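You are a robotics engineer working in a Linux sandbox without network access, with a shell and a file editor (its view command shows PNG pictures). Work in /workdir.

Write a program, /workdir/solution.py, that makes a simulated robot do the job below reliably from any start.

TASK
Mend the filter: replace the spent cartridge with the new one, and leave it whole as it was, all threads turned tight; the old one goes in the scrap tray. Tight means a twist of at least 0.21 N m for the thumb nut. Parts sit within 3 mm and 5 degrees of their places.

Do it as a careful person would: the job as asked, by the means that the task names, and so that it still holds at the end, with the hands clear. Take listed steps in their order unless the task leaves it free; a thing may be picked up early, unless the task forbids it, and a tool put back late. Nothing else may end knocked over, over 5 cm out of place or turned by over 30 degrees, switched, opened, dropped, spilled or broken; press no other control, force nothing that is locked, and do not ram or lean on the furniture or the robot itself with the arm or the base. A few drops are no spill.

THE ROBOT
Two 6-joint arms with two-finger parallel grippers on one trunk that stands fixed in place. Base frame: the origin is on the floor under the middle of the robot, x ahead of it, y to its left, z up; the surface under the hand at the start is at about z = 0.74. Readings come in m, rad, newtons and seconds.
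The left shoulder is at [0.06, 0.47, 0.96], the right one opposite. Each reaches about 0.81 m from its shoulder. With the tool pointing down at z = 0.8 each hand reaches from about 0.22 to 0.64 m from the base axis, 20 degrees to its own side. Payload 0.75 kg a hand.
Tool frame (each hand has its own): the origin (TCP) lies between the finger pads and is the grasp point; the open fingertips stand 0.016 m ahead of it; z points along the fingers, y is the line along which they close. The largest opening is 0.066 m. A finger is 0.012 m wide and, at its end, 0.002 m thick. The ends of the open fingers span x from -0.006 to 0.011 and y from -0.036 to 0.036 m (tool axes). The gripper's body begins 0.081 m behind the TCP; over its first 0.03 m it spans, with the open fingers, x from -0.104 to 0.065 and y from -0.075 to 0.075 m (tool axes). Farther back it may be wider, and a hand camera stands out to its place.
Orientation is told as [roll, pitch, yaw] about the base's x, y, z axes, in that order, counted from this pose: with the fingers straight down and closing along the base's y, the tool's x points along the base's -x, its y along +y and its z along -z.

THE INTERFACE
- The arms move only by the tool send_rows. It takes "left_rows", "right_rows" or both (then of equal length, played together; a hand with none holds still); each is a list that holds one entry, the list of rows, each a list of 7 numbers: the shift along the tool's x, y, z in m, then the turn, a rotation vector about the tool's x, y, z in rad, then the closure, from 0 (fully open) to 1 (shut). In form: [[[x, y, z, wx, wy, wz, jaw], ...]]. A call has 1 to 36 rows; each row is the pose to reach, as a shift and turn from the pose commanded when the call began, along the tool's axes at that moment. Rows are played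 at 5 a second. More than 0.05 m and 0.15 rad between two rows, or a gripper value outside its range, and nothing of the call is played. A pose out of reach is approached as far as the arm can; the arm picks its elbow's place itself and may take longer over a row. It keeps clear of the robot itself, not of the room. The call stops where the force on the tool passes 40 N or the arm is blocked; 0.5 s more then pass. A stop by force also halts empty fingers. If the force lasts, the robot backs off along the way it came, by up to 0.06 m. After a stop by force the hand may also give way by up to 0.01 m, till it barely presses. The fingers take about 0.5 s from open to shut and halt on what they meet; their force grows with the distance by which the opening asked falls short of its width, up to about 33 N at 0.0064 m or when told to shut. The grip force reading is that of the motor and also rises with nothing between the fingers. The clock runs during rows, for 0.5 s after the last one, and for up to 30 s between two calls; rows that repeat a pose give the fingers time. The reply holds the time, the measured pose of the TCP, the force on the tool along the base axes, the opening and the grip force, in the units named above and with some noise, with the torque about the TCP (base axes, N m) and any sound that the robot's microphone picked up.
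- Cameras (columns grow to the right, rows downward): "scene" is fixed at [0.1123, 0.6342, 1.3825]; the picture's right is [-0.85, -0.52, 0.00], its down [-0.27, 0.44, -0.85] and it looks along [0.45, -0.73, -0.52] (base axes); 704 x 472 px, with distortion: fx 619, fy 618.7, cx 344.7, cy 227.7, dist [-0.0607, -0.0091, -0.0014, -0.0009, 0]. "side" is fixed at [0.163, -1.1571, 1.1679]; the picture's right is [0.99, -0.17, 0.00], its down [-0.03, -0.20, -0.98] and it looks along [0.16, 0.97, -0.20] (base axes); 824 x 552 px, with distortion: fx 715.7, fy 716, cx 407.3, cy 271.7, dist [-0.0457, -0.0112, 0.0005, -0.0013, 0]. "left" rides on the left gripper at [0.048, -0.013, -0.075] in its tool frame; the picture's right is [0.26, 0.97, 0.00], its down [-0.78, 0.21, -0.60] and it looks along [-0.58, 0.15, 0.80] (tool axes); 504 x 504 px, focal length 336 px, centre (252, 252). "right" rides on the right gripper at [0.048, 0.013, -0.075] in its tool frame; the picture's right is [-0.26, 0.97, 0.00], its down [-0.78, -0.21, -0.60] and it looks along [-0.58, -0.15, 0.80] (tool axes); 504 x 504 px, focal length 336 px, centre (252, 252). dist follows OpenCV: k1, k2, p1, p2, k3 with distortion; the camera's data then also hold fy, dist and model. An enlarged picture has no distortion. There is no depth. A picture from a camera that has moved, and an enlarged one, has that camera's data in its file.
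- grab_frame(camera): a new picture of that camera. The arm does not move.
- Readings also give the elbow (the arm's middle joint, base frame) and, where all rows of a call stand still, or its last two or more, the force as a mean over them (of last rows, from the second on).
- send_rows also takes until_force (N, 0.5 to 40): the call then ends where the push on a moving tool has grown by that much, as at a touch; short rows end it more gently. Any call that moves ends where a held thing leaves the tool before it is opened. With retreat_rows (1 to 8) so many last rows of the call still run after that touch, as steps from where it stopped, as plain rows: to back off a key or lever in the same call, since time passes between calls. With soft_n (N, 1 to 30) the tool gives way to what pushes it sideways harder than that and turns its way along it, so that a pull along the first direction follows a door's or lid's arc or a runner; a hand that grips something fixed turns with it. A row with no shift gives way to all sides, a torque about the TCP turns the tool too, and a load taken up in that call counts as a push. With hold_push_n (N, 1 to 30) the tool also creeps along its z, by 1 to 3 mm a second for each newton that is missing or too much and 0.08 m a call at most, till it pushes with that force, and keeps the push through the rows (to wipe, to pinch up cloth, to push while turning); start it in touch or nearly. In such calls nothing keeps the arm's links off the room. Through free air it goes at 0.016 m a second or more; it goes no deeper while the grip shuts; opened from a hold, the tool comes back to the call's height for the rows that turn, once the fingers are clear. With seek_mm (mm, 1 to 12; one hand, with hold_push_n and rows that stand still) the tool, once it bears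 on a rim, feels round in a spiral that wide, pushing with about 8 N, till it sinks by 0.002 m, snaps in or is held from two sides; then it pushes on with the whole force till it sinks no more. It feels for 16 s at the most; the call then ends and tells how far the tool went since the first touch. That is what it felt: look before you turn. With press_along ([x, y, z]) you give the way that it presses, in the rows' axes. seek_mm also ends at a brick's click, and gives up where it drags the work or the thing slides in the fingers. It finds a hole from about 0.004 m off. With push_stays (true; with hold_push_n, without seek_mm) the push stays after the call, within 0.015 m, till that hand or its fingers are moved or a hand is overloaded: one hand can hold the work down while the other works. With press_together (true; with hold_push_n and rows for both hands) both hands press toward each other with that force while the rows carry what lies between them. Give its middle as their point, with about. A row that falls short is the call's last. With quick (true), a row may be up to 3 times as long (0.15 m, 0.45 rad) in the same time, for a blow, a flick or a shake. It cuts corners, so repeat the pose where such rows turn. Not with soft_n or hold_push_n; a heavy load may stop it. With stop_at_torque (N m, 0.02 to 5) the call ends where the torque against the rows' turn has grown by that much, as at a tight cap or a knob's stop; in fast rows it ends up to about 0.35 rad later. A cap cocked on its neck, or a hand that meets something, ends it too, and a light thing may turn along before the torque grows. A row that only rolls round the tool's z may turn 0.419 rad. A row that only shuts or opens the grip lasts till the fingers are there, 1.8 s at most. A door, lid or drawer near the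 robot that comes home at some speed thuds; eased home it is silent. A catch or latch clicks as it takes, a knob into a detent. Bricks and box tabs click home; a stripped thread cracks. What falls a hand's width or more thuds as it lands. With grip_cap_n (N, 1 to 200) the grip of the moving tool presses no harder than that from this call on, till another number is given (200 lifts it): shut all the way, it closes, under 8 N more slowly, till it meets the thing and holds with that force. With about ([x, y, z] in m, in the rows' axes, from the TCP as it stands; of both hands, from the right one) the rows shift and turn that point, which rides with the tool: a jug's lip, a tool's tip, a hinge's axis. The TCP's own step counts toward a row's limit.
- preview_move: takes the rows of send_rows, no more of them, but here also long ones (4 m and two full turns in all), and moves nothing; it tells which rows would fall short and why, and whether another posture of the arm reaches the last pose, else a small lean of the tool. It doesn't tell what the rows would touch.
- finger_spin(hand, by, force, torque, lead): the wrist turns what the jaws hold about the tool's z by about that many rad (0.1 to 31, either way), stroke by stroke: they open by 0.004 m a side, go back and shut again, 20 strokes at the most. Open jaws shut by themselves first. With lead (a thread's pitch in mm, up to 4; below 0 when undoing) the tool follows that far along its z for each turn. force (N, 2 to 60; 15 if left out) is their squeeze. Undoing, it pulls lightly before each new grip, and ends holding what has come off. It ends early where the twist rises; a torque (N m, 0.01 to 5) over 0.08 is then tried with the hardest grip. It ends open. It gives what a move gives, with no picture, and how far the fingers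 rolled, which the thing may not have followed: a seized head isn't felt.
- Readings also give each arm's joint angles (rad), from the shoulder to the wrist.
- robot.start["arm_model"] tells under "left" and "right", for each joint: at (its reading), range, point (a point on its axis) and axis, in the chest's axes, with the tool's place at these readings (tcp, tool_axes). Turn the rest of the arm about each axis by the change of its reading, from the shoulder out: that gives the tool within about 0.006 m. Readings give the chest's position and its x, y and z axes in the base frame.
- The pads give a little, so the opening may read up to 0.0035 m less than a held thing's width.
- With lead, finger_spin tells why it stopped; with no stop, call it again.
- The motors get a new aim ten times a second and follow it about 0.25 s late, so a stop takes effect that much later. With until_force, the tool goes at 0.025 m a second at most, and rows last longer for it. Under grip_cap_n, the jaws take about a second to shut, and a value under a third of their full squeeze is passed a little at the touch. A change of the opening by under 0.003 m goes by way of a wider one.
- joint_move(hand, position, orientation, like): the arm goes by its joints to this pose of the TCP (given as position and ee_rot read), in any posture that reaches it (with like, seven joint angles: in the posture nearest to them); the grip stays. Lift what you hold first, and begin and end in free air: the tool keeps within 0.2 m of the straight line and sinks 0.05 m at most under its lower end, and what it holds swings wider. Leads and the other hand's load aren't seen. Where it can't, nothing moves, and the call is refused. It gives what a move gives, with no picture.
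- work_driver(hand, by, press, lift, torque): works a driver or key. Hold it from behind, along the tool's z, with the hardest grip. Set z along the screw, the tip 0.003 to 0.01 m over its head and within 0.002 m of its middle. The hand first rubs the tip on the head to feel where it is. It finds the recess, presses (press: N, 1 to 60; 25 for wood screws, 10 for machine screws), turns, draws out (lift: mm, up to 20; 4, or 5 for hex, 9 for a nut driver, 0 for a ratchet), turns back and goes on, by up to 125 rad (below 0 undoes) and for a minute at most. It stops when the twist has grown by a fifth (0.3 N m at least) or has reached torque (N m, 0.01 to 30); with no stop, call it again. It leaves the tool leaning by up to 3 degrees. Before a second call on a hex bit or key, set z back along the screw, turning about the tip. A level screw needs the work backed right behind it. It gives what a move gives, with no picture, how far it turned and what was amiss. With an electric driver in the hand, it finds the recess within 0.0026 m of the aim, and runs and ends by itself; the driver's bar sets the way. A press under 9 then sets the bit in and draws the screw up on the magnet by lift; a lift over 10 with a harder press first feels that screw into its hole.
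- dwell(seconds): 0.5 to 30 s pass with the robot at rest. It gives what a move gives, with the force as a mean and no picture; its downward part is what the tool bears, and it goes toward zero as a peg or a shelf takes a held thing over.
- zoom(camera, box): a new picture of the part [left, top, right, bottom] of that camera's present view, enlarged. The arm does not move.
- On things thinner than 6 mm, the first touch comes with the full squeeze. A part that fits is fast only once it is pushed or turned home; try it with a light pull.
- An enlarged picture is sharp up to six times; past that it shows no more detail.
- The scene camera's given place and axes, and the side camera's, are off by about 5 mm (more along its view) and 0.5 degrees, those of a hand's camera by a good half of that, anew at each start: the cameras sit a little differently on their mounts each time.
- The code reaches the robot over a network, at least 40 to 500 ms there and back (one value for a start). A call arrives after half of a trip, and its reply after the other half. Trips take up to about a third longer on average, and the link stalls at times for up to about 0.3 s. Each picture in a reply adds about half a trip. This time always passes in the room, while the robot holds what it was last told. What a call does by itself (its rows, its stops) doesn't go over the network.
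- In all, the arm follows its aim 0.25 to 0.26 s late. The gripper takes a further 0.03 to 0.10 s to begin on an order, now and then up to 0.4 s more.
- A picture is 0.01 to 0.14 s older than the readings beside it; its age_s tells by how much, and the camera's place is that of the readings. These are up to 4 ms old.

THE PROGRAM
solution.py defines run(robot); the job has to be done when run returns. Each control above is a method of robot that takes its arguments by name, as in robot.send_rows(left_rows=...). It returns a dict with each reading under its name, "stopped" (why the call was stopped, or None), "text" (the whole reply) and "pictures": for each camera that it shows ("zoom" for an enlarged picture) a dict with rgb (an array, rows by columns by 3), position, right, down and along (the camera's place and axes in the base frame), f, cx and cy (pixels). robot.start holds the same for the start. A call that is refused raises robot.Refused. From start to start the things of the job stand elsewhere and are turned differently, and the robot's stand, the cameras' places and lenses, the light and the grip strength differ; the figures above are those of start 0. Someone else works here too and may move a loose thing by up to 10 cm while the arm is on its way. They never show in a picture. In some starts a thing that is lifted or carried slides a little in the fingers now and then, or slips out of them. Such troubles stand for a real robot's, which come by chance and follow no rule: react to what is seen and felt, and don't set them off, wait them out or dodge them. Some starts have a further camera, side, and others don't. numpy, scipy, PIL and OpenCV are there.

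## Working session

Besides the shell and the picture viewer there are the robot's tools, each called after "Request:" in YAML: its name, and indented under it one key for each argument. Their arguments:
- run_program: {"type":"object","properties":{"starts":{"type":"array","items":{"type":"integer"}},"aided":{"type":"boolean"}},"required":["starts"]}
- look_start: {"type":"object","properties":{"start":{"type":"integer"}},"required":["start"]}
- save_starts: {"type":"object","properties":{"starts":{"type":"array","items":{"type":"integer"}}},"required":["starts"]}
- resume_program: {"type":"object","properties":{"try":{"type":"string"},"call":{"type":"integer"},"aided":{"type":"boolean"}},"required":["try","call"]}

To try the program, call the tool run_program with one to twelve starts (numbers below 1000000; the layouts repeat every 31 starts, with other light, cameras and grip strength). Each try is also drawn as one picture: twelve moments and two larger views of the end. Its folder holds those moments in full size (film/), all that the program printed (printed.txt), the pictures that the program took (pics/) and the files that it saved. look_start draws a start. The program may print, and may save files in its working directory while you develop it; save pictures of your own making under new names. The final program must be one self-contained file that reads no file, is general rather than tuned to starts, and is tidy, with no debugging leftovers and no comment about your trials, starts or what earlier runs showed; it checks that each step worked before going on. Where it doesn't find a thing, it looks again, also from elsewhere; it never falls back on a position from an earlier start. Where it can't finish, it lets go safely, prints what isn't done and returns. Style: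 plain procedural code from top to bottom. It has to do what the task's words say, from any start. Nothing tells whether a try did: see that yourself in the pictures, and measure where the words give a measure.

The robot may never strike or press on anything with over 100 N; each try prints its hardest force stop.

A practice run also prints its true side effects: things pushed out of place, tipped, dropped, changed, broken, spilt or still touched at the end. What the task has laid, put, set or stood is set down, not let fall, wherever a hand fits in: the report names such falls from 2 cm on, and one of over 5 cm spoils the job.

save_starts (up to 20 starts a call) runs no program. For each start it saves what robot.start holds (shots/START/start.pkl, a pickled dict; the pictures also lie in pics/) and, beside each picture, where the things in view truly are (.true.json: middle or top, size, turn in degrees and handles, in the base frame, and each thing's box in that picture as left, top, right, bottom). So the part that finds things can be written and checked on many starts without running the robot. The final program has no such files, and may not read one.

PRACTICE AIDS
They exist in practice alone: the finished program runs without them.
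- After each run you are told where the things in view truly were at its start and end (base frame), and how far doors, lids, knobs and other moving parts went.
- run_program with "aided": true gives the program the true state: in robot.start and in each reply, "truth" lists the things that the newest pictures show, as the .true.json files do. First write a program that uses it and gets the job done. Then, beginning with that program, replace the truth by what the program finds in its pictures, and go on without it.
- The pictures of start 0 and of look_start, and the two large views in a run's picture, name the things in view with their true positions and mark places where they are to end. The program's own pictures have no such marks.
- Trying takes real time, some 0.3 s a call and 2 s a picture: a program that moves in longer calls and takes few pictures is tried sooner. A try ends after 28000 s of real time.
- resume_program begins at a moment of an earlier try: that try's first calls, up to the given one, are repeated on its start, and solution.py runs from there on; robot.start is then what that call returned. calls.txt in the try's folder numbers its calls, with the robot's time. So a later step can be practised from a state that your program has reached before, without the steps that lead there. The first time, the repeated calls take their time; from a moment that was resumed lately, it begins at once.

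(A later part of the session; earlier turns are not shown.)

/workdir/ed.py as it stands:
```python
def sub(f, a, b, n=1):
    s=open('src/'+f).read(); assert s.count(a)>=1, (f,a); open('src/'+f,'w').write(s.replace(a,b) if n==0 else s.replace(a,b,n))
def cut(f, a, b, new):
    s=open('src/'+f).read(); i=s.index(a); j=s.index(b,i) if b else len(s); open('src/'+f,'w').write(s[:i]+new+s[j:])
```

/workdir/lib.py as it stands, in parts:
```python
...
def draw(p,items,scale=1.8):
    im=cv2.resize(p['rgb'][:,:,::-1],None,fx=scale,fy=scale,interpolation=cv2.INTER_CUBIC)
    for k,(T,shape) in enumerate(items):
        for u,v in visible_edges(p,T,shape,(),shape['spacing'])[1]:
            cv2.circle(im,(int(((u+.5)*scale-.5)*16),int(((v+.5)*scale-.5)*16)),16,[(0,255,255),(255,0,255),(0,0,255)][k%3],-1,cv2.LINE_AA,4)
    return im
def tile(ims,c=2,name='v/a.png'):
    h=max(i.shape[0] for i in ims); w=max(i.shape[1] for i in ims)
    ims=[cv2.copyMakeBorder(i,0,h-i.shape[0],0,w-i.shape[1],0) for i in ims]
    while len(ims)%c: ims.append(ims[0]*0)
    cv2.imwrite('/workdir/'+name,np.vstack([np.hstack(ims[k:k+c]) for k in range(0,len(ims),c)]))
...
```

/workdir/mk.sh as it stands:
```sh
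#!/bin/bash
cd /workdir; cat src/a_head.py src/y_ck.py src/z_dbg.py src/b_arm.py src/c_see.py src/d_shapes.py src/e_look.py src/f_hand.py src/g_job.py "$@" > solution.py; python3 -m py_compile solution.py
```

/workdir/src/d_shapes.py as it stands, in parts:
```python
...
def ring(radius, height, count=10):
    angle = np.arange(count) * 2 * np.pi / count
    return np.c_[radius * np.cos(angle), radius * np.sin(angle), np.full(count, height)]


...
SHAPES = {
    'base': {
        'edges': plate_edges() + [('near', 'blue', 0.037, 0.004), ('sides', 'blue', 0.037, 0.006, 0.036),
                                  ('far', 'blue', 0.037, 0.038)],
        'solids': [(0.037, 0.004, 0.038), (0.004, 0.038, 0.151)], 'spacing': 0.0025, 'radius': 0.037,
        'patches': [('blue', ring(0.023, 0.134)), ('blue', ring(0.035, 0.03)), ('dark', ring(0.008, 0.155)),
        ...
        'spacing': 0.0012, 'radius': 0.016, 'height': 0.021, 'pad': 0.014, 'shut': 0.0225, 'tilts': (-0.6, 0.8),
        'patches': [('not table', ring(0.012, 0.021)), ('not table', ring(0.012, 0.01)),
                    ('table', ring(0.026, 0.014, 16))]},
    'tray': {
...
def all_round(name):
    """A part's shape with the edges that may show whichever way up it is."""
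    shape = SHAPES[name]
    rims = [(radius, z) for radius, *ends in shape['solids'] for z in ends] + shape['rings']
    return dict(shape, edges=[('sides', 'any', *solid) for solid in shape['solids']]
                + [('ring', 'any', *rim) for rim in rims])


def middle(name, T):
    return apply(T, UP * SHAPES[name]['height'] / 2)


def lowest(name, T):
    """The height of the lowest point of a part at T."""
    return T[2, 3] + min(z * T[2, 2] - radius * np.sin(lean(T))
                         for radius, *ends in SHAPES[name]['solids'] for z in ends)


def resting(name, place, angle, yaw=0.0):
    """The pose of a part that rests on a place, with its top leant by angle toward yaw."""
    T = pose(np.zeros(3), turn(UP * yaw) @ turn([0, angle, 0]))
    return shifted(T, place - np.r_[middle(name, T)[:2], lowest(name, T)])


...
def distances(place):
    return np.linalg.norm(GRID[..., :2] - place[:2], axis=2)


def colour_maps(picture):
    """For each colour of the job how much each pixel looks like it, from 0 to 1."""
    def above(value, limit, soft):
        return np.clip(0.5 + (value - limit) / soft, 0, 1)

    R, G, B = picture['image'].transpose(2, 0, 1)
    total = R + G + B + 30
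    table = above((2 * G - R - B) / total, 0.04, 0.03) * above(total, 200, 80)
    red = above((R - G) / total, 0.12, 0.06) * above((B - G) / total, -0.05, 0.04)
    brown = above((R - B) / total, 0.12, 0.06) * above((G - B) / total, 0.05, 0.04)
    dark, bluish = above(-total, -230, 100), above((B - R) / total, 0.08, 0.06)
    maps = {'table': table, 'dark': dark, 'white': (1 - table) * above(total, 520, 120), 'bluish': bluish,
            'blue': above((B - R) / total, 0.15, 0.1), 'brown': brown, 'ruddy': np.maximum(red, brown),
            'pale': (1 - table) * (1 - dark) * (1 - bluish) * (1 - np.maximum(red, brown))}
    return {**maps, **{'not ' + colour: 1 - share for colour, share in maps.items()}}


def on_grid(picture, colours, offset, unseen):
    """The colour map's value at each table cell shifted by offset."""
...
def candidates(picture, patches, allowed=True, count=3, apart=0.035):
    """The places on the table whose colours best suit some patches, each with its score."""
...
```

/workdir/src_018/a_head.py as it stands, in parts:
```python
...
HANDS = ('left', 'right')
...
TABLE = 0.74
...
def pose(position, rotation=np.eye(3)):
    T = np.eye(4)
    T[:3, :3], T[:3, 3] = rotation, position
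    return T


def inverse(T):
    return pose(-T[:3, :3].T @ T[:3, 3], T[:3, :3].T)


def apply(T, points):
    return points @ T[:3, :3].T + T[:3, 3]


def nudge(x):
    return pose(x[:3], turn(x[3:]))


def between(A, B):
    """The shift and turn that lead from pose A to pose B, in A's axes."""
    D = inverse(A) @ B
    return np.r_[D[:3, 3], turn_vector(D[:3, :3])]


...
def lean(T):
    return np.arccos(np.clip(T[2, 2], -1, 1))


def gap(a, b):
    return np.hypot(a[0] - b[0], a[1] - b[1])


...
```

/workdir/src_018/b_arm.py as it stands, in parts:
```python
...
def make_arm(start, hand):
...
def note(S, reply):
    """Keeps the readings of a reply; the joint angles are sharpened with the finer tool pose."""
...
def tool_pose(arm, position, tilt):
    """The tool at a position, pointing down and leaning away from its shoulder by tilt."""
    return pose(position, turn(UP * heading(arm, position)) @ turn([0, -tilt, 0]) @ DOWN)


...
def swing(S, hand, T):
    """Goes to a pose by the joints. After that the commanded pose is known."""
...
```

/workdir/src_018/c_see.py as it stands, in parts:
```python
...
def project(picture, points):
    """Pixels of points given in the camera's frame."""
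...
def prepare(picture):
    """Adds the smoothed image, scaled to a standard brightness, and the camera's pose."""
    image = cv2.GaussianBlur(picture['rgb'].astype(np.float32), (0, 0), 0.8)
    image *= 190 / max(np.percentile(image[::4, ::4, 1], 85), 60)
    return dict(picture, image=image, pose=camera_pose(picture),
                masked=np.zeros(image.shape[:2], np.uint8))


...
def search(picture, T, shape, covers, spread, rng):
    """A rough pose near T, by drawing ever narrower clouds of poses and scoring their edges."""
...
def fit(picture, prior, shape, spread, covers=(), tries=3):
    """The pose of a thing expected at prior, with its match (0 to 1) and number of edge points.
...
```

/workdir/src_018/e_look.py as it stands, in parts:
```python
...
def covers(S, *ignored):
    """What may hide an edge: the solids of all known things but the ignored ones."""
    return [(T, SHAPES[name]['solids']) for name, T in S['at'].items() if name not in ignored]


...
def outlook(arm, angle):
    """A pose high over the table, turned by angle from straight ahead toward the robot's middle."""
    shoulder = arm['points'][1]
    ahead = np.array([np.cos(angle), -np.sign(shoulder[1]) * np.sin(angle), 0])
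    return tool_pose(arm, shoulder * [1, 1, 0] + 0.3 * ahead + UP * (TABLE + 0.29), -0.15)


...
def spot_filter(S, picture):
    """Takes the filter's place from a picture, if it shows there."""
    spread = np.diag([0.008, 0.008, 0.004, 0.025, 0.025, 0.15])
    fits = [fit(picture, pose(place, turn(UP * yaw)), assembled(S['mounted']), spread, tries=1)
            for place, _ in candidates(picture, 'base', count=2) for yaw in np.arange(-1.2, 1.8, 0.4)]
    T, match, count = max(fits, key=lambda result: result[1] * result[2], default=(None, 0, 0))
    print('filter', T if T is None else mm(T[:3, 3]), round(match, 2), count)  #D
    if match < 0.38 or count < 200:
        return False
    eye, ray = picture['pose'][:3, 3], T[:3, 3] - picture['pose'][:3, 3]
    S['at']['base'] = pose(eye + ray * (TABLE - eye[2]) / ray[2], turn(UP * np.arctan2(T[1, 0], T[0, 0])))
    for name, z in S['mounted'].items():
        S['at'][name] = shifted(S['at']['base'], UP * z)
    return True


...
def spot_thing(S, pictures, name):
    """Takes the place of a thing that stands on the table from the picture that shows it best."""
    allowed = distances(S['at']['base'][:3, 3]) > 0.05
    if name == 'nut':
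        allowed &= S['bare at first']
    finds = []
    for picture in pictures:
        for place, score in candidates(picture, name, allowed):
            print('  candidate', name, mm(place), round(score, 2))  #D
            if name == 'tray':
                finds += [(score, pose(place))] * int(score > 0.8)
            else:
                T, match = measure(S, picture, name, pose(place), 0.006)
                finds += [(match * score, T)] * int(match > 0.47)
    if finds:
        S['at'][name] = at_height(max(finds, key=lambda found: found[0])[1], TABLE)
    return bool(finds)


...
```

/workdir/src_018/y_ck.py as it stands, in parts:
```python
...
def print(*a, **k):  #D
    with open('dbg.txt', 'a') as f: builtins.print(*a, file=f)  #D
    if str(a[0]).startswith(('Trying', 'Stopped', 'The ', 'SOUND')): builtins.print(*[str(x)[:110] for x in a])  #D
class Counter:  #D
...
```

View /workdir/v/a.png

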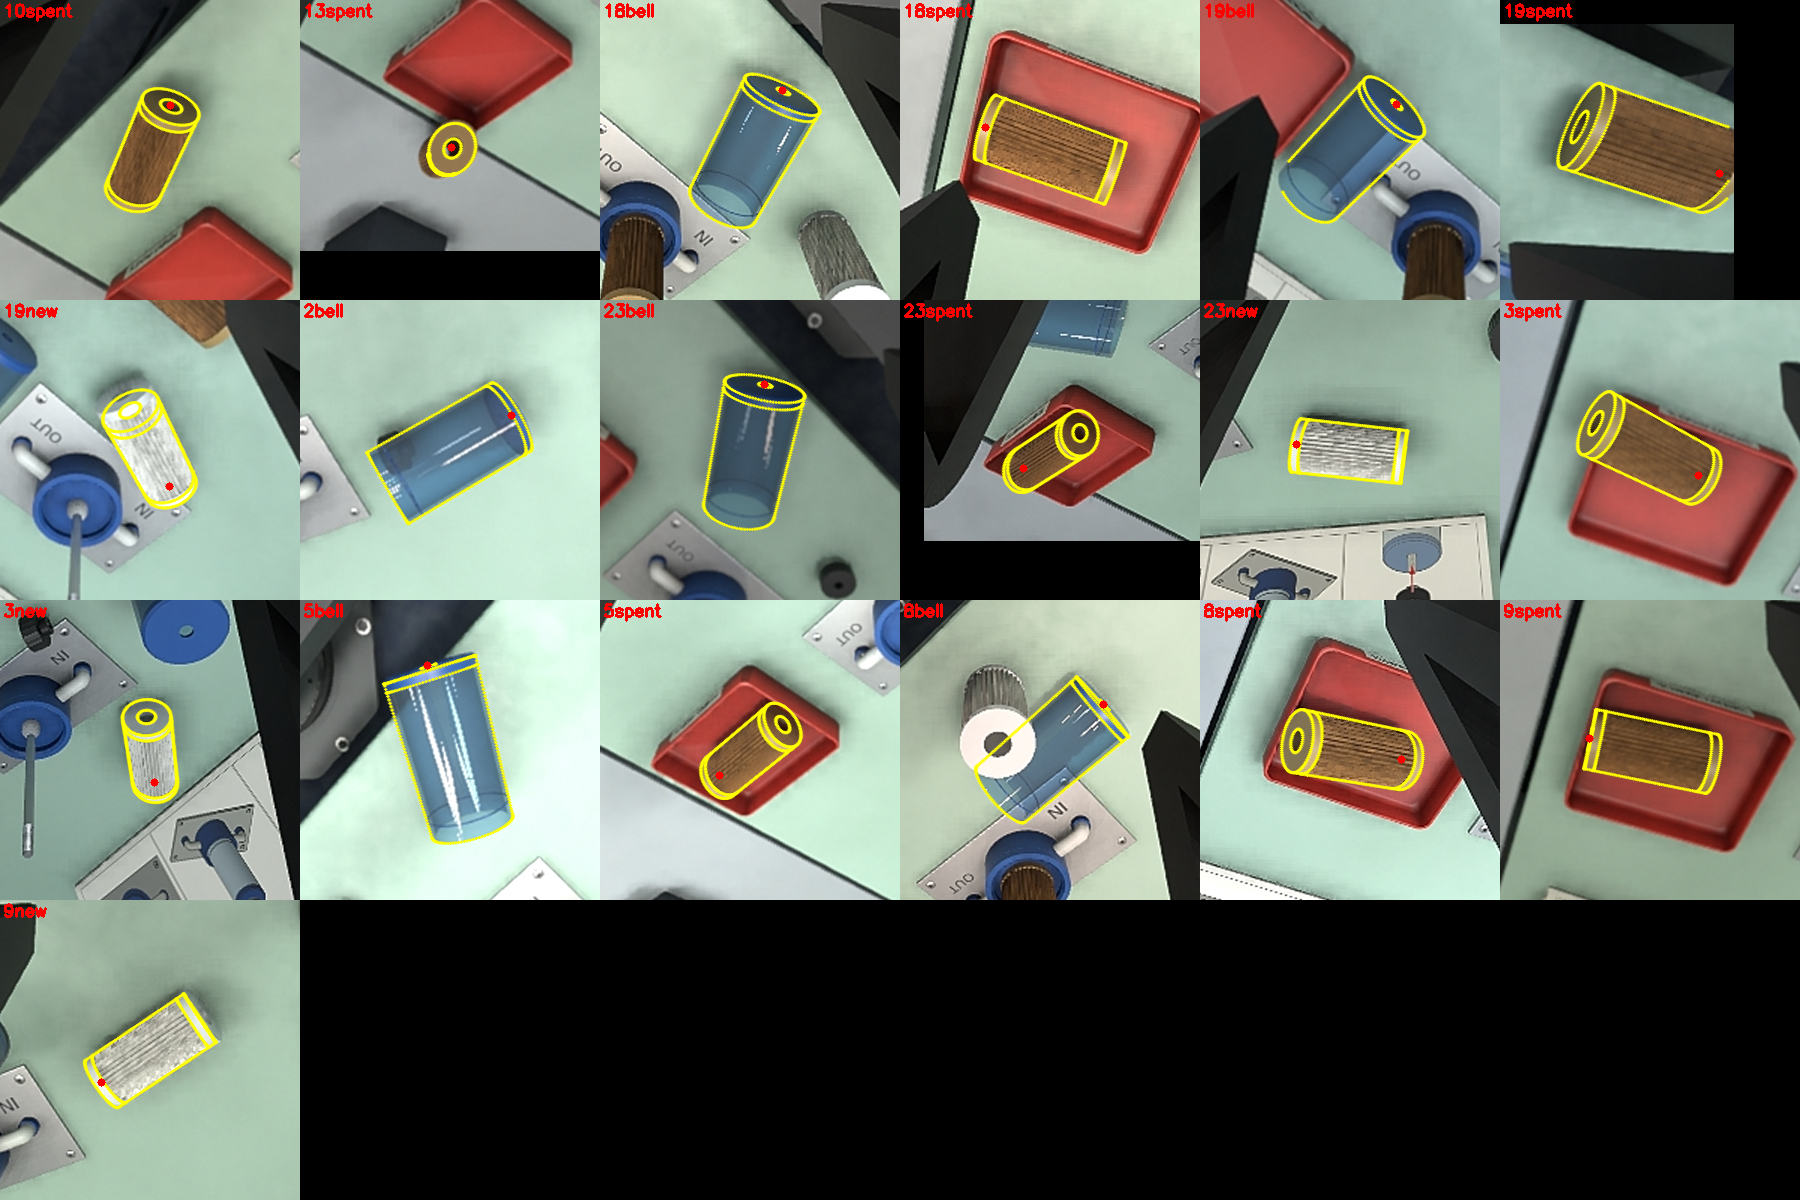

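```bash
cd /workdir && export OPENBLAS_NUM_THREADS=1; cat > t16.py <<'E'
from lib import *
def pivoted(shifts, turns, pivot):
    spread = np.diag([*shifts, *turns, 1e-4])
    spread[:2, 3:5] = pivot * np.array([[0, -turns[1]], [turns[0], 0]])
    return spread
cases=pickle.load(open('cases.pkl','rb'))
ims=[]; name='nut'
for c in cases:
    if c['name']!='nut': continue
    t0=time.time()
    for k,p0 in enumerate(c['pics']):
        p=prepare(p0); p['pose']=p0['pose']; p['masked']=p0['masked']
        S={'at':dict(p0['things'])}
        allowed=distances(S['at']['base'][:3,3])>0.04
        for pl,s in candidates(p,SHAPES[name]['patches'],allowed,4):
            near=gap(pl,c['centre'])<0.025
            out=[]
            for angle,yaws in ((0,[0]),(0.72,np.arange(8)*np.pi/4),(np.pi/2,np.arange(8)*np.pi/4),(np.pi,[0])):
                rs=[fit(p,resting(name,pl,angle,yaw),all_round(name),pivoted([0.003]*3,[0.02 if len(yaws)==1 else 0.25,0.02 if len(yaws)==1 else 0.05],0.0105),covers(S,name),tries=1) for yaw in yaws]
                T,m,n=max(rs,key=lambda r:r[1]); out.append('%.2f n%d L%d low%d'%(m,n,np.degrees(lean(T)),(lowest(name,T)-TABLE)*1e3))
                if near and len(ims)<48:
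                    x,y=(project(p,apply(inverse(p['pose']),middle(name,T)))*3).astype(int).clip(0,1500)
                    ims.append(cv2.copyMakeBorder(draw(p,[(T,all_round(name))],3),100,100,100,100,0)[y+20:y+180,x+20:x+180])
            m=fit(p,pose(pl),SHAPES[name],np.diag([0.006,0.006,0.003,0.015,0.015,1e-4]),covers(S,name),tries=2)[1]
            print(c['run'][9:],c['truth']['tilt'],'pic',k,'TRUE ' if near else 'false','s%.2f std %.2f'%(s,m),out)
    print('%.0fs'%(time.time()-t0))
tile(ims,12)
E
python3 t16.py | grep -v "false s0.5"
```

```text
10 0 pic 0 false s0.81 std 0.22 ['0.23 n169 L0 low0', '0.35 n201 L45 low-8', '0.26 n189 L91 low0', '0.24 n241 L179 low-2']
10 0 pic 0 false s0.80 std 0.13 ['0.24 n170 L0 low0', '0.31 n198 L39 low-4', '0.25 n194 L88 low0', '0.21 n242 L179 low0']
10 0 pic 0 false s0.78 std 0.20 ['0.20 n138 L0 low0', '0.29 n147 L50 low-2', '0.25 n171 L89 low-6', '0.17 n191 L179 low0']
10 0 pic 0 false s0.77 std 0.30 ['0.32 n180 L0 low-1', '0.43 n203 L41 low2', '0.32 n170 L89 low-2', '0.27 n242 L179 low2']
10 0 pic 1 false s1.00 std 0.38 ['0.42 n169 L0 low1', '0.41 n169 L40 low5', '0.32 n185 L86 low4', '0.25 n241 L179 low5']
10 0 pic 1 false s0.87 std 0.19 ['0.17 n169 L0 low0', '0.20 n195 L36 low-2', '0.23 n188 L92 low0', '0.13 n241 L179 low0']
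10 0 pic 1 TRUE  s0.82 std 0.65 ['0.58 n157 L0 low0', '0.55 n156 L35 low3', '0.36 n203 L91 low0', '0.37 n232 L179 low2']
10 0 pic 1 false s0.80 std 0.17 ['0.26 n170 L0 low-3', '0.28 n178 L42 low0', '0.48 n202 L92 low0', '0.25 n242 L179 low0']
10 0 pic 2 TRUE  s0.94 std 0.75 ['0.68 n188 L0 low1', '0.58 n162 L56 low-3', '0.42 n170 L88 low0', '0.51 n233 L179 low6']
10 0 pic 2 false s0.86 std 0.25 ['0.25 n177 L0 low3', '0.32 n127 L54 low3', '0.39 n161 L91 low6', '0.18 n229 L179 low-2']
10 0 pic 2 false s0.82 std 0.18 ['0.21 n169 L0 low-1', '0.29 n196 L38 low-1', '0.28 n229 L82 low-2', '0.22 n241 L179 low0']
10 0 pic 2 false s0.81 std 0.19 ['0.23 n173 L0 low-1', '0.29 n167 L41 low0', '0.27 n188 L89 low1', '0.19 n243 L179 low0']
10 0 pic 3 false s0.78 std 0.24 ['0.21 n145 L0 low-1', '0.35 n201 L50 low-2', '0.28 n156 L89 low-1', '0.21 n220 L179 low2']
10 0 pic 3 false s0.77 std 0.17 ['0.22 n169 L0 low0', '0.28 n196 L44 low-4', '0.24 n181 L91 low0', '0.24 n215 L179 low-1']
10 0 pic 3 false s0.77 std 0.28 ['0.27 n170 L0 low0', '0.49 n202 L56 low2', '0.27 n197 L88 low0', '0.25 n243 L179 low1']
10 0 pic 3 false s0.75 std 0.10 ['0.12 n168 L0 low-2', '0.18 n167 L40 low-1', '0.16 n191 L88 low0', '0.10 n239 L179 low0']
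12s
13 0 pic 0 TRUE  s0.96 std 0.76 ['0.70 n169 L0 low0', '0.68 n159 L38 low4', '0.46 n181 L84 low2', '0.49 n241 L179 low3']
13 0 pic 0 false s0.80 std 0.13 ['0.23 n170 L0 low0', '0.29 n199 L42 low-3', '0.25 n192 L90 low0', '0.22 n242 L179 low0']
13 0 pic 0 false s0.79 std 0.23 ['0.21 n170 L0 low1', '0.41 n203 L49 low-8', '0.27 n184 L92 low0', '0.24 n243 L179 low-1']
13 0 pic 0 false s0.78 std 0.18 ['0.26 n168 L0 low0', '0.31 n191 L40 low0', '0.46 n195 L95 low0', '0.22 n240 L179 low0']
13 0 pic 1 false s1.00 std 0.41 ['0.38 n168 L1 low2', '0.40 n169 L40 low5', '0.33 n190 L88 low1', '0.31 n240 L179 low3']
13 0 pic 1 false s0.86 std 0.20 ['0.19 n169 L0 low0', '0.18 n167 L44 low0', '0.28 n202 L91 low-1', '0.13 n240 L179 low-2']
13 0 pic 1 false s0.82 std 0.19 ['0.31 n168 L0 low0', '0.34 n187 L41 low0', '0.33 n196 L90 low0', '0.25 n240 L179 low0']
13 0 pic 1 false s0.81 std 0.16 ['0.18 n169 L0 low-2', '0.21 n166 L41 low-1', '0.39 n201 L103 low-4', '0.17 n240 L179 low0']
13 0 pic 2 TRUE  s0.96 std 0.76 ['0.71 n170 L0 low0', '0.64 n156 L42 low1', '0.57 n170 L88 low0', '0.50 n242 L179 low4']
13 0 pic 2 false s0.88 std 0.41 ['0.29 n140 L0 low-2', '0.38 n198 L37 low-2', '0.33 n126 L88 low2', '0.21 n179 L179 low-3']
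13 0 pic 2 false s0.82 std 0.20 ['0.23 n169 L0 low-1', '0.28 n194 L39 low0', '0.28 n200 L92 low0', '0.23 n241 L179 low0']
13 0 pic 2 false s0.81 std 0.17 ['0.22 n170 L0 low-1', '0.29 n167 L41 low0', '0.28 n229 L87 low-3', '0.20 n242 L179 low1']
13 0 pic 3 false s0.80 std 0.12 ['0.10 n169 L0 low1', '0.22 n169 L40 low1', '0.17 n187 L88 low3', '0.11 n241 L179 low2']
13 0 pic 3 false s0.79 std 0.19 ['0.25 n168 L0 low-1', '0.25 n194 L40 low-1', '0.37 n193 L101 low-1', '0.25 n240 L179 low0']
13 0 pic 3 false s0.79 std 0.23 ['0.30 n185 L0 low3', '0.52 n189 L38 low-4', '0.49 n202 L93 low0', '0.25 n239 L179 low-1']
13 0 pic 3 false s0.78 std 0.30 ['0.28 n169 L0 low0', '0.49 n202 L57 low2', '0.28 n184 L90 low1', '0.25 n241 L179 low1']
12s
2 90 pic 0 false s0.95 std 0.31 ['0.39 n149 L0 low1', '0.39 n133 L39 low2', '0.28 n155 L87 low4', '0.25 n216 L179 low4']
2 90 pic 0 false s0.82 std 0.19 ['0.25 n169 L0 low2', '0.31 n165 L40 low0', '0.40 n201 L102 low-1', '0.22 n241 L179 low0']
2 90 pic 0 false s0.79 std 0.13 ['0.20 n169 L0 low-2', '0.30 n201 L49 low2', '0.27 n201 L100 low-3', '0.16 n242 L179 low0']
2 90 pic 0 false s0.79 std 0.14 ['0.19 n170 L0 low0', '0.26 n168 L40 low0', '0.23 n229 L85 low-1', '0.16 n242 L179 low0']
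2 90 pic 1 false s1.00 std 0.38 ['0.49 n168 L0 low0', '0.39 n168 L38 low4', '0.30 n229 L87 low0', '0.34 n239 L179 low3']
2 90 pic 1 false s1.00 std 0.38 ['0.42 n168 L0 low1', '0.41 n167 L39 low6', '0.32 n188 L88 low2', '0.24 n241 L179 low5']
2 90 pic 1 false s0.86 std 0.20 ['0.19 n169 L0 low-1', '0.22 n194 L36 low-2', '0.29 n203 L91 low1', '0.14 n241 L179 low0']
2 90 pic 1 false s0.84 std 0.23 ['0.22 n169 L0 low0', '0.27 n165 L41 low2', '0.20 n193 L85 low5', '0.15 n241 L179 low0']
2 90 pic 2 TRUE  s0.97 std 0.49 ['0.45 n185 L0 low0', '0.67 n165 L48 low0', '0.65 n178 L91 low0', '0.39 n234 L179 low5']
2 90 pic 2 false s0.85 std 0.22 ['0.30 n193 L0 low3', '0.28 n169 L53 low2', '0.32 n169 L89 low6', '0.16 n230 L179 low-3']
2 90 pic 2 false s0.84 std 0.25 ['0.24 n177 L0 low4', '0.32 n146 L48 low2', '0.39 n174 L89 low6', '0.19 n230 L179 low-1']
2 90 pic 2 false s0.80 std 0.17 ['0.27 n169 L0 low-1', '0.32 n165 L44 low-2', '0.31 n242 L89 low-3', '0.21 n242 L179 low0']
2 90 pic 3 false s0.82 std 0.18 ['0.27 n167 L0 low1', '0.28 n180 L43 low-1', '0.37 n229 L81 low0', '0.24 n238 L179 low0']
2 90 pic 3 false s0.79 std 0.21 ['0.30 n183 L0 low3', '0.36 n166 L42 low3', '0.45 n201 L97 low-1', '0.26 n242 L179 low-5']
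2 90 pic 3 false s0.78 std 0.31 ['0.31 n169 L0 low-1', '0.59 n203 L56 low1', '0.37 n229 L92 low-1', '0.28 n241 L179 low0']
2 90 pic 3 false s0.77 std 0.22 ['0.22 n169 L0 low-2', '0.35 n200 L53 low0', '0.27 n189 L88 low-1', '0.20 n241 L179 low0']
11s
23 0 pic 0 TRUE  s0.97 std 0.71 ['0.67 n170 L0 low0', '0.65 n154 L41 low1', '0.53 n175 L86 low0', '0.49 n242 L179 low3']
23 0 pic 0 false s0.91 std 0.48 ['0.39 n188 L0 low1', '0.58 n166 L57 low-2', '0.48 n170 L87 low0', '0.35 n232 L179 low6']
23 0 pic 0 false s0.88 std 0.30 ['0.33 n88 L0 low0', '0.41 n106 L42 low-3', '0.31 n87 L89 low4', '0.27 n66 L179 low1']
23 0 pic 0 false s0.87 std 0.49 ['0.42 n191 L0 low4', '0.61 n167 L60 low-2', '0.45 n169 L84 low5', '0.23 n231 L179 low-1']
23 0 pic 1 false s0.83 std 0.13 ['0.27 n167 L0 low0', '0.27 n169 L42 low0', '0.32 n140 L90 low0', '0.23 n237 L179 low0']
23 0 pic 1 false s0.81 std 0.22 ['0.25 n168 L0 low-1', '0.27 n167 L41 low-1', '0.26 n198 L89 low-2', '0.19 n240 L179 low0']
23 0 pic 1 false s0.81 std 0.20 ['0.18 n169 L0 low-2', '0.35 n161 L39 low-1', '0.29 n188 L89 low0', '0.17 n242 L179 low0']
23 0 pic 1 false s0.81 std 0.21 ['0.23 n169 L0 low-1', '0.47 n200 L55 low0', '0.29 n189 L91 low0', '0.20 n241 L179 low0']
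23 0 pic 2 false s1.00 std 0.45 ['0.41 n168 L0 low3', '0.46 n169 L40 low5', '0.36 n187 L86 low4', '0.30 n240 L179 low4']
23 0 pic 2 TRUE  s0.98 std 0.82 ['0.75 n169 L0 low1', '0.67 n157 L40 low5', '0.55 n177 L84 low2', '0.51 n241 L179 low4']
23 0 pic 2 false s0.97 std 0.31 ['0.38 n158 L1 low1', '0.41 n135 L42 low2', '0.33 n225 L86 low1', '0.27 n231 L179 low4']
23 0 pic 2 false s0.82 std 0.21 ['0.21 n170 L0 low0', '0.26 n190 L38 low-2', '0.26 n161 L92 low-4', '0.15 n242 L179 low-1']
23 0 pic 3 false s1.00 std 0.35 ['0.50 n167 L0 low1', '0.40 n168 L39 low7', '0.36 n229 L87 low0', '0.34 n237 L179 low3']
23 0 pic 3 false s1.00 std 0.40 ['0.47 n167 L0 low1', '0.44 n167 L39 low5', '0.34 n191 L85 low2', '0.34 n239 L179 low3']
23 0 pic 3 false s0.84 std 0.22 ['0.21 n169 L0 low0', '0.27 n167 L43 low0', '0.27 n192 L89 low-1', '0.18 n240 L179 low-2']
23 0 pic 3 false s0.84 std 0.18 ['0.28 n169 L0 low0', '0.30 n189 L40 low0', '0.33 n189 L90 low0', '0.26 n241 L179 low1']
11s
3 0 pic 0 false s1.00 std 0.41 ['0.44 n169 L0 low0', '0.43 n168 L40 low5', '0.34 n186 L87 low4', '0.31 n241 L179 low3']
3 0 pic 0 TRUE  s0.92 std 0.79 ['0.74 n169 L0 low0', '0.60 n159 L40 low4', '0.45 n180 L84 low1', '0.49 n241 L179 low4']
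3 0 pic 0 false s0.85 std 0.20 ['0.20 n169 L0 low-1', '0.24 n170 L42 low0', '0.24 n187 L93 low0', '0.13 n242 L179 low0']
3 0 pic 0 false s0.80 std 0.15 ['0.21 n170 L0 low1', '0.40 n202 L48 low2', '0.30 n229 L86 low-1', '0.17 n242 L179 low0']
3 0 pic 1 false s1.00 std 0.34 ['0.51 n166 L0 low0', '0.41 n168 L39 low6', '0.34 n229 L84 low0', '0.35 n237 L179 low3']
3 0 pic 1 false s1.00 std 0.42 ['0.49 n169 L0 low0', '0.45 n167 L40 low5', '0.33 n229 L86 low1', '0.34 n240 L179 low3']
3 0 pic 1 false s0.84 std 0.21 ['0.22 n169 L0 low0', '0.27 n190 L37 low-2', '0.29 n202 L91 low-1', '0.17 n241 L179 low-2']
3 0 pic 1 false s0.84 std 0.21 ['0.19 n168 L0 low0', '0.29 n167 L40 low0', '0.26 n191 L88 low-1', '0.16 n241 L179 low0']
3 0 pic 2 TRUE  s0.89 std 0.65 ['0.60 n175 L0 low0', '0.57 n158 L42 low0', '0.43 n170 L89 low0', '0.47 n242 L179 low4']
3 0 pic 2 false s0.87 std 0.21 ['0.24 n190 L0 low2', '0.26 n169 L51 low2', '0.38 n203 L88 low5', '0.15 n233 L179 low-3']
3 0 pic 2 false s0.85 std 0.47 ['0.41 n189 L0 low1', '0.58 n167 L58 low-3', '0.46 n170 L87 low0', '0.35 n233 L179 low6']
3 0 pic 2 false s0.85 std 0.21 ['0.26 n193 L0 low3', '0.26 n169 L51 low3', '0.36 n203 L90 low6', '0.18 n231 L179 low-2']
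3 0 pic 3 false s0.83 std 0.16 ['0.27 n167 L0 low0', '0.24 n185 L38 low0', '0.36 n203 L91 low0', '0.20 n239 L179 low0']
3 0 pic 3 false s0.82 std 0.21 ['0.26 n169 L0 low-2', '0.54 n202 L57 low0', '0.30 n189 L90 low0', '0.24 n241 L179 low0']
3 0 pic 3 false s0.80 std 0.21 ['0.20 n169 L0 low-2', '0.37 n159 L39 low-1', '0.27 n191 L87 low0', '0.16 n241 L179 low0']
3 0 pic 3 false s0.80 std 0.12 ['0.18 n169 L0 low-3', '0.23 n194 L42 low-3', '0.16 n192 L88 low2', '0.14 n242 L179 low-1']
12s
5 180 pic 0 TRUE  s0.97 std 0.66 ['0.64 n169 L0 low-3', '0.72 n160 L37 low0', '0.48 n183 L85 low0', '0.62 n241 L179 low0']
5 180 pic 0 false s0.81 std 0.16 ['0.24 n169 L0 low0', '0.31 n189 L41 low0', '0.47 n203 L97 low0', '0.21 n241 L179 low0']
5 180 pic 0 false s0.79 std 0.13 ['0.22 n169 L0 low-3', '0.26 n197 L40 low-3', '0.25 n191 L90 low0', '0.22 n241 L179 low-1']
5 180 pic 0 false s0.79 std 0.22 ['0.22 n170 L0 low0', '0.47 n202 L48 low-8', '0.28 n229 L85 low-1', '0.22 n243 L179 low-2']
5 180 pic 1 false s1.00 std 0.37 ['0.46 n168 L0 low0', '0.44 n166 L39 low5', '0.35 n189 L85 low2', '0.32 n239 L179 low3']
5 180 pic 1 false s0.85 std 0.18 ['0.21 n169 L0 low-2', '0.22 n168 L41 low0', '0.25 n201 L93 low-1', '0.16 n241 L179 low0']
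5 180 pic 1 false s0.82 std 0.12 ['0.19 n169 L0 low-1', '0.24 n167 L42 low0', '0.40 n200 L105 low-3', '0.18 n241 L179 low0']
5 180 pic 1 false s0.82 std 0.13 ['0.25 n167 L0 low0', '0.33 n168 L41 low2', '0.48 n200 L105 low-2', '0.22 n239 L179 low0']
5 180 pic 2 TRUE  s0.94 std 0.68 ['0.63 n169 L0 low-3', '0.73 n151 L41 low0', '0.56 n179 L89 low-1', '0.61 n241 L179 low0']
5 180 pic 2 false s0.85 std 0.35 ['0.33 n194 L0 low3', '0.34 n170 L52 low0', '0.32 n170 L89 low5', '0.23 n230 L179 low-3']
5 180 pic 2 false s0.83 std 0.24 ['0.28 n168 L0 low0', '0.31 n192 L37 low-1', '0.40 n203 L97 low-1', '0.25 n239 L179 low-1']
5 180 pic 2 false s0.80 std 0.16 ['0.18 n170 L0 low0', '0.37 n201 L50 low2', '0.25 n229 L86 low-1', '0.14 n243 L179 low3']
5 180 pic 3 false s0.81 std 0.07 ['0.12 n169 L0 low-2', '0.21 n177 L40 low4', '0.15 n187 L88 low0', '0.11 n241 L179 low0']
5 180 pic 3 false s0.79 std 0.07 ['0.08 n165 L0 low0', '0.13 n169 L42 low0', '0.44 n202 L100 low-1', '0.06 n236 L179 low0']
5 180 pic 3 false s0.78 std 0.19 ['0.20 n183 L0 low1', '0.30 n230 L40 low-1', '0.34 n203 L96 low-1', '0.19 n243 L179 low-1']
5 180 pic 3 false s0.76 std 0.31 ['0.29 n169 L0 low0', '0.49 n203 L59 low1', '0.29 n229 L86 low-1', '0.24 n241 L179 low1']
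12s
```

View /workdir/v/a.png

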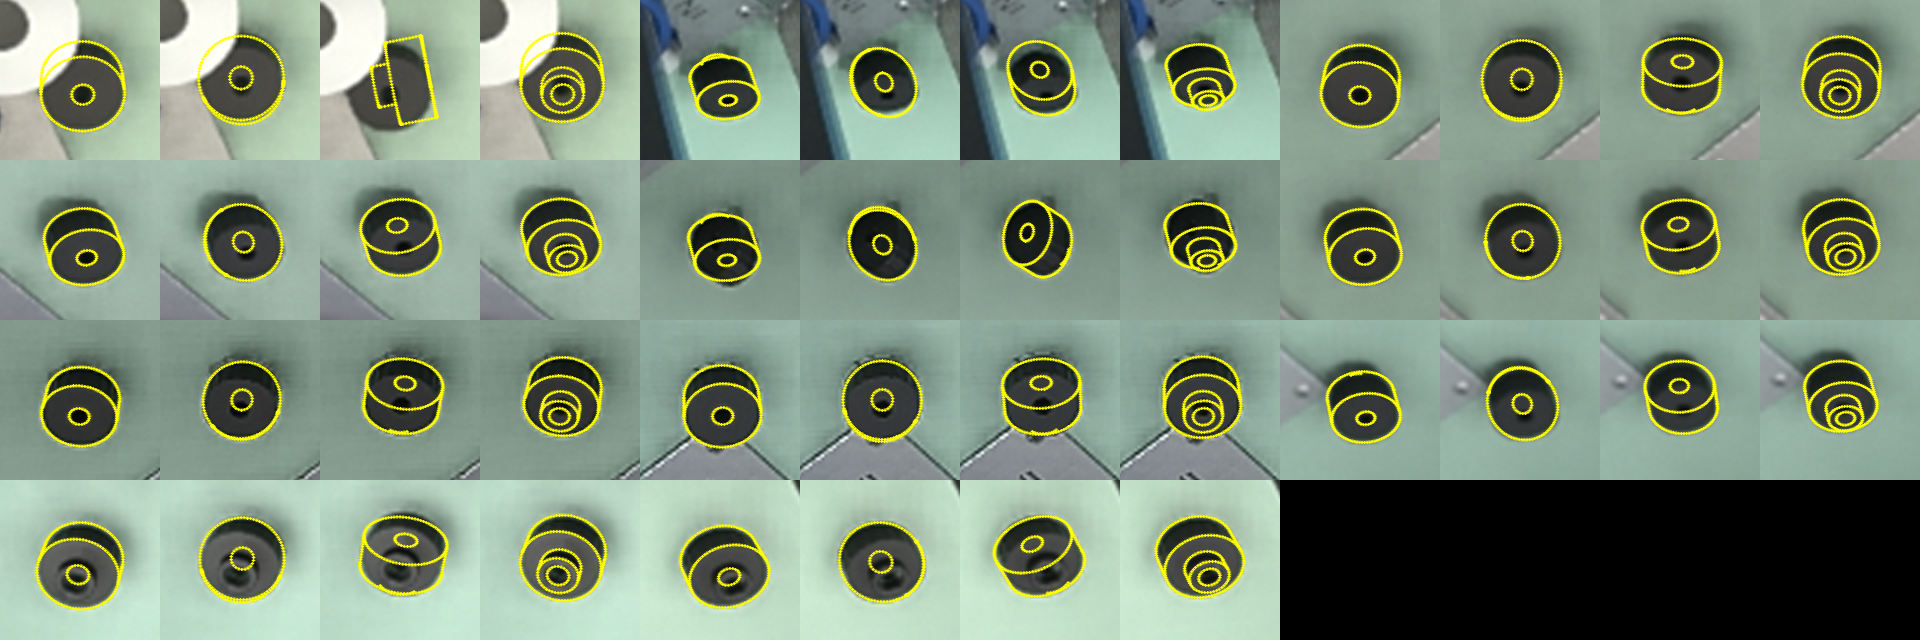

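```bash
cd /workdir && export OPENBLAS_NUM_THREADS=1; python3 - <<'E'
from ed import *
cut('d_shapes.py',"    dark, bluish = above","    return {**maps","""    dark, bluish = above(-total, -230, 100), above((B - R) / total, 0.08, 0.06)
    grey = (1 - table) * (1 - bluish) * (1 - np.maximum(red, brown))
    maps = {'table': table, 'dark': dark, 'white': (1 - table) * above(total, 520, 120), 'bluish': bluish,
            'blue': above((B - R) / total, 0.15, 0.1), 'brown': brown, 'ruddy': np.maximum(red, brown),
            'pale': grey * (1 - dark), 'black': grey * above(-total, -330, 100)}
""")
sub('d_shapes.py',"""[('not table', ring(0.012, 0.021)), ('not table', ring(0.012, 0.01)),
                    ('table', ring(0.026, 0.014, 16))]""","""[('black', ring(0.01, 0.018)), ('black', ring(0.01, 0.01)), ('not black', ring(0.026, 0.014, 16))]""")
E
cat > t17.py <<'E'
from lib import *
cases=pickle.load(open('cases.pkl','rb'))
name='nut'
def pp(p0):
    p=prepare(p0); p['pose']=p0['pose']; p['masked']=p0['masked']; return p
for c in cases:
    if c['name']!='nut': continue
    bare=np.any([on_grid(p, colour_maps(p)['table'], 0, 0.0) > 0.5 for p in map(pp,c['first'])], 0)
    er=cv2.erode(bare.astype(np.uint8),np.ones((5,5),np.uint8))>0
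    out=[]
    for k,p0 in enumerate(c['pics']):
        p=pp(p0); S={'at':dict(p0['things'])}
        d=distances(S['at']['base'][:3,3])
        allowed=(d>0.04)&(er|(d<0.13))
        for pl,s in candidates(p,SHAPES[name]['patches'],allowed,3):
            m=fit(p,pose(pl),SHAPES[name],np.diag([0.006,0.006,0.003,0.015,0.015,1e-4]),covers(S,name),tries=2)[1]
            out.append((round(m*s,2),round(m,2),round(float(s),2),'T' if gap(pl,c['centre'])<0.025 else np.round((pl-S['at']['base'][:3,3])[:2]*1e3).astype(int).tolist()))
    print(c['run'][9:],c['truth']['tilt'],[tuple(float(x) if isinstance(x,np.floating) else x for x in o) for o in sorted(out,key=lambda o:-o[0])[:5]])
E
python3 t17.py
```

```text
10 0 [(0.72, 0.75, 0.96, 'T'), (0.66, 0.66, 1.0, 'T'), (0.24, 0.3, 0.81, [5, 328]), (0.0, 0.0, 0.8, [62, -34]), (0.0, 0.0, 0.6, [27, -32])]
13 0 [(0.76, 0.76, 1.0, 'T'), (0.75, 0.75, 1.0, 'T'), (0.42, 0.52, 0.8, [39, 16]), (0.12, 0.22, 0.55, [114, 416]), (0.0, 0.0, 0.82, [60, -31])]
2 90 [(0.49, 0.5, 0.97, 'T'), (0.41, 0.49, 0.84, [66, -55]), (0.41, 0.48, 0.84, [56, 110]), (0.36, 0.43, 0.83, [81, -30]), (0.33, 0.45, 0.74, [41, 2])]
23 0 [(0.82, 0.82, 1.0, 'T'), (0.71, 0.72, 1.0, 'T'), (0.43, 0.53, 0.81, [61, -100]), (0.35, 0.47, 0.75, [41, 15]), (0.28, 0.34, 0.81, [-114, 497])]
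3 0 [(0.79, 0.79, 1.0, 'T'), (0.65, 0.65, 0.99, 'T'), (0.29, 0.35, 0.83, [124, 354]), (0.24, 0.31, 0.8, [229, 259]), (0.24, 0.34, 0.69, [253, 291])]
5 180 [(0.68, 0.68, 1.0, 'T'), (0.65, 0.66, 1.0, 'T'), (0.41, 0.5, 0.82, [48, -33]), (0.34, 0.47, 0.73, [67, -7]), (0.34, 0.42, 0.8, [-5, 40])]
```

```bash
cd /workdir && export OPENBLAS_NUM_THREADS=1; git status >/dev/null 2>&1; python3 - <<'E'
from ed import *
sub('e_look.py',"candidates(picture, 'base', count=2)","candidates(picture, SHAPES['base']['patches'], count=2)")
sub('e_look.py',"candidates(picture, name, allowed):","candidates(picture, SHAPES[name]['patches'], allowed, apart=max(SHAPES[name]['radius'], 0.035)):")
E
cat > x_prev2.py <<'E'

def run(robot):
    import builtins
    robot = Counter(robot)
    S = {'robot': robot, 'at': {}, 'working': None, 'lost': None, 'mounted': {}}
    start = robot.start
    for hand in HANDS: S[hand] = make_arm(start, hand)
    note(S, start)
    for hand in HANDS: swing(S, hand, outlook(S[hand], 0.5))
    hand = 'left'; arm = S[hand]; out = []
    for y in (0.4, 0.3, 0.2, 0.1, 0.0):
        for tilt, roll, z in ((0, 0, 0.77), (0, 1.5, 0.77), (0, -1.5, 0.77), (0, 2.9, 0.77), (-0.45, 0, 0.77), (0.3, 0, 0.77), (0.8, 0, 0.76), (1.15, 0, 0.815), (1.15, 0, 0.99)):
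            def at(x, z, t, r): return tool_pose(arm, np.array([x, y, z]), t) @ nudge(np.r_[0, 0, 0, 0, 0, r])
            x0 = 0.34 if tilt < 0.5 else 0.46
            xs = x0 - np.arange(26) * (0.006 if tilt < 0.5 else 0.01)
            poses = [at(x0, 0.95, 0, 0), at(x0, 0.95, tilt / 2, roll / 2), at(x0, 0.95, tilt, roll)] + [at(x, z, tilt, roll) for x in xs]
            rows = [[*between(arm['command'], T), 0.0] for T in poses]
            try: text = robot.preview_move(left_rows=[np.array(rows).tolist()])['text']
            except robot.Refused as e: text = 'refused ' + str(e)
            out.append((y, tilt, roll, z, xs, text))
    pickle.dump(out, open('prev.pkl', 'wb'))
E
./mk.sh x_prev2.py
```

```text
(no output)
```

Request:
run_program:
  starts: [0]
  aided: true

```text
start 0: the program ran to its end; ended at 8 s after 47 calls; force stops 0; side effects: none; picture: runs/020_start0/film.png
truly, at the start (base frame, m): new cartridge middle [0.347, 0.113, 0.787], turned -116.0 degrees; filter bell middle [0.433, 0.02, 0.822], turned -90.0 degrees; thumb nut middle [0.433, 0.02, 0.884], turned -90.0 degrees; spent cartridge middle [0.433, 0.02, 0.817], turned -90.0 degrees; scrap top [0.423, -0.195, 0.744], turned -90.0 degrees; scrap tray middle [0.423, -0.195, 0.754], turned -90.0 degrees; plunger knob middle [0.353, 0.375, 0.752], turned -90.0 degrees
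truly, at the end (base frame, m): new cartridge middle [0.347, 0.113, 0.787], turned -116.0 degrees; filter bell middle [0.433, 0.02, 0.822], turned -90.0 degrees; thumb nut middle [0.433, 0.02, 0.884], turned -90.0 degrees; spent cartridge middle [0.433, 0.02, 0.817], turned -90.0 degrees; scrap top [0.423, -0.195, 0.744], turned -90.0 degrees; plunger knob middle [0.353, 0.375, 0.752], turned -90.0 degrees; locking collar middle [0.448, 0.375, 0.751], turned -90.0 degrees; plunger knob middle [0.353, 0.47, 0.752], turned -90.0 degrees; scrap tray middle [0.423, -0.195, 0.754], turned -90.0 degrees; locking collar middle [0.448, 0.47, 0.751], turned -90.0 degrees; spout middle [0.552, 0.387, 0.787], turned -90.0 degrees; spout middle [0.552, 0.443, 0.787], turned -90.0 degrees; cane sugar box middle [0.348, -0.562, 0.755], turned 3.0 degrees; shipping label middle [0.531, -0.542, 0.815], turned -90.0 degrees; spout holder middle [0.578, 0.415, 0.752], turned -90.0 degrees; label feeder middle [0.564, -0.542, 0.777], turned -90.0 degrees
```

```bash
cd /workdir && python3 - <<'E'
import pickle,glob
o=pickle.load(open(sorted(glob.glob('runs/*/prev.pkl'))[-1],'rb'))
for y,t,r,z,xs,text in o[:45:7]: print(y,t,r,z,text[:400].replace('\n',' / '))
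E
```

```text
0.4 0 0 0.77 left hand would fall short: row 24, 25, 26, 27, 28, 29 (row 24: the arm would meet the robot's body; short by 0.008 m and 0.017 rad; no clear posture reaches the last pose from here)
0.4 1.15 0 0.815 left hand would fall short: row 15, 16, 17, 18, 19, 20, 21, 22, 23, 24, 25, 26, 27, 28, 29 (row 15: the arm would meet the robot's body; short by 0.01 m and 0.0 rad; no clear posture reaches the last pose from here)
0.3 0.3 0 0.77 left hand would fall short: row 19, 20, 21, 22, 23, 24, 25, 26, 27, 28, 29 (row 19: the arm would meet the robot's body; short by 0.006 m and 0.017 rad; no clear posture reaches the last pose from here)
0.2 0 2.9 0.77 left hand would fall short: row 3, 4, 5, 6, 7, 8, 9, 10, 11, 12, 13, 14, 15, 16, 17, 18, 19, 20, 21, 22, 23, 24, 25, 26, 27, 28, 29 (row 3: joint 6 at its end (1 is at the shoulder); short by 0.002 m and 0.297 rad; no clear posture reaches the last pose from here)
0.1 0 1.5 0.77 left hand would fall short: row 23, 24, 25, 26, 27, 28, 29 (row 23: the arm would meet the robot's body; short by 0.004 m and 0.0 rad; no clear posture reaches the last pose from here)
0.1 1.15 0 0.99 every row is in reach
0.0 0.8 0 0.76 left hand would fall short: row 1, 2, 23, 24, 25, 26, 27, 28, 29 (row 1: the arm is stretched; short by 0.055 m and 0.07 rad; no clear posture reaches the last pose from here)
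```

```bash
cd /workdir && python3 - <<'E'
import pickle,glob,re
o=pickle.load(open(sorted(glob.glob('runs/*/prev.pkl'))[-1],'rb'))
row={}
for y,t,r,z,xs,text in o:
    m=re.search(r'short: row ([\d, ]+) \(row \d+: ([^;]*)',text)
    if not m: s='ok'
    else:
        n=[int(a) for a in m.group(1).split(',')]
        k=30
        while k-1 in n: k-=1
        s=('%.3f'%xs[k-5] if 5<=k<30 else 'none' if k<5 else 'ok')+{'t':'','j':'J'}[m.group(2)[0]]
    row.setdefault((t,r,z),[]).append(s)
for k,v in row.items(): print(k,v)
print({re.search(r'\(row \d+: ([^;]*)',x[-1]).group(1) for x in o if 'short' in x[-1]})
E
```

```text
(0, 0, 0.77) ['0.226', '0.238', '0.244', '0.244', '0.244']
(0, 1.5, 0.77) ['0.244', '0.238', '0.238', '0.232', '0.226']
(0, -1.5, 0.77) ['0.244', '0.238', '0.232', '0.226', '0.220']
(0, 2.9, 0.77) ['0.274', '0.250J', 'noneJ', 'noneJ', 'noneJ']
(-0.45, 0, 0.77) ['0.208', '0.226', '0.232', '0.232', '0.232']
(0.3, 0, 0.77) ['0.262', '0.256', '0.256', '0.262', '0.262']
(0.8, 0, 0.76) ['0.320', '0.290', '0.290', '0.290', '0.280']
(1.15, 0, 0.815) ['0.360', '0.320', '0.290', '0.290', '0.280']
(1.15, 0, 0.99) ['ok', 'ok', 'ok', 'ok', 'ok']
{"the arm would meet the robot's body", 'the arm is stretched', 'joint 6 at its end (1 is at the shoulder)'}
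```

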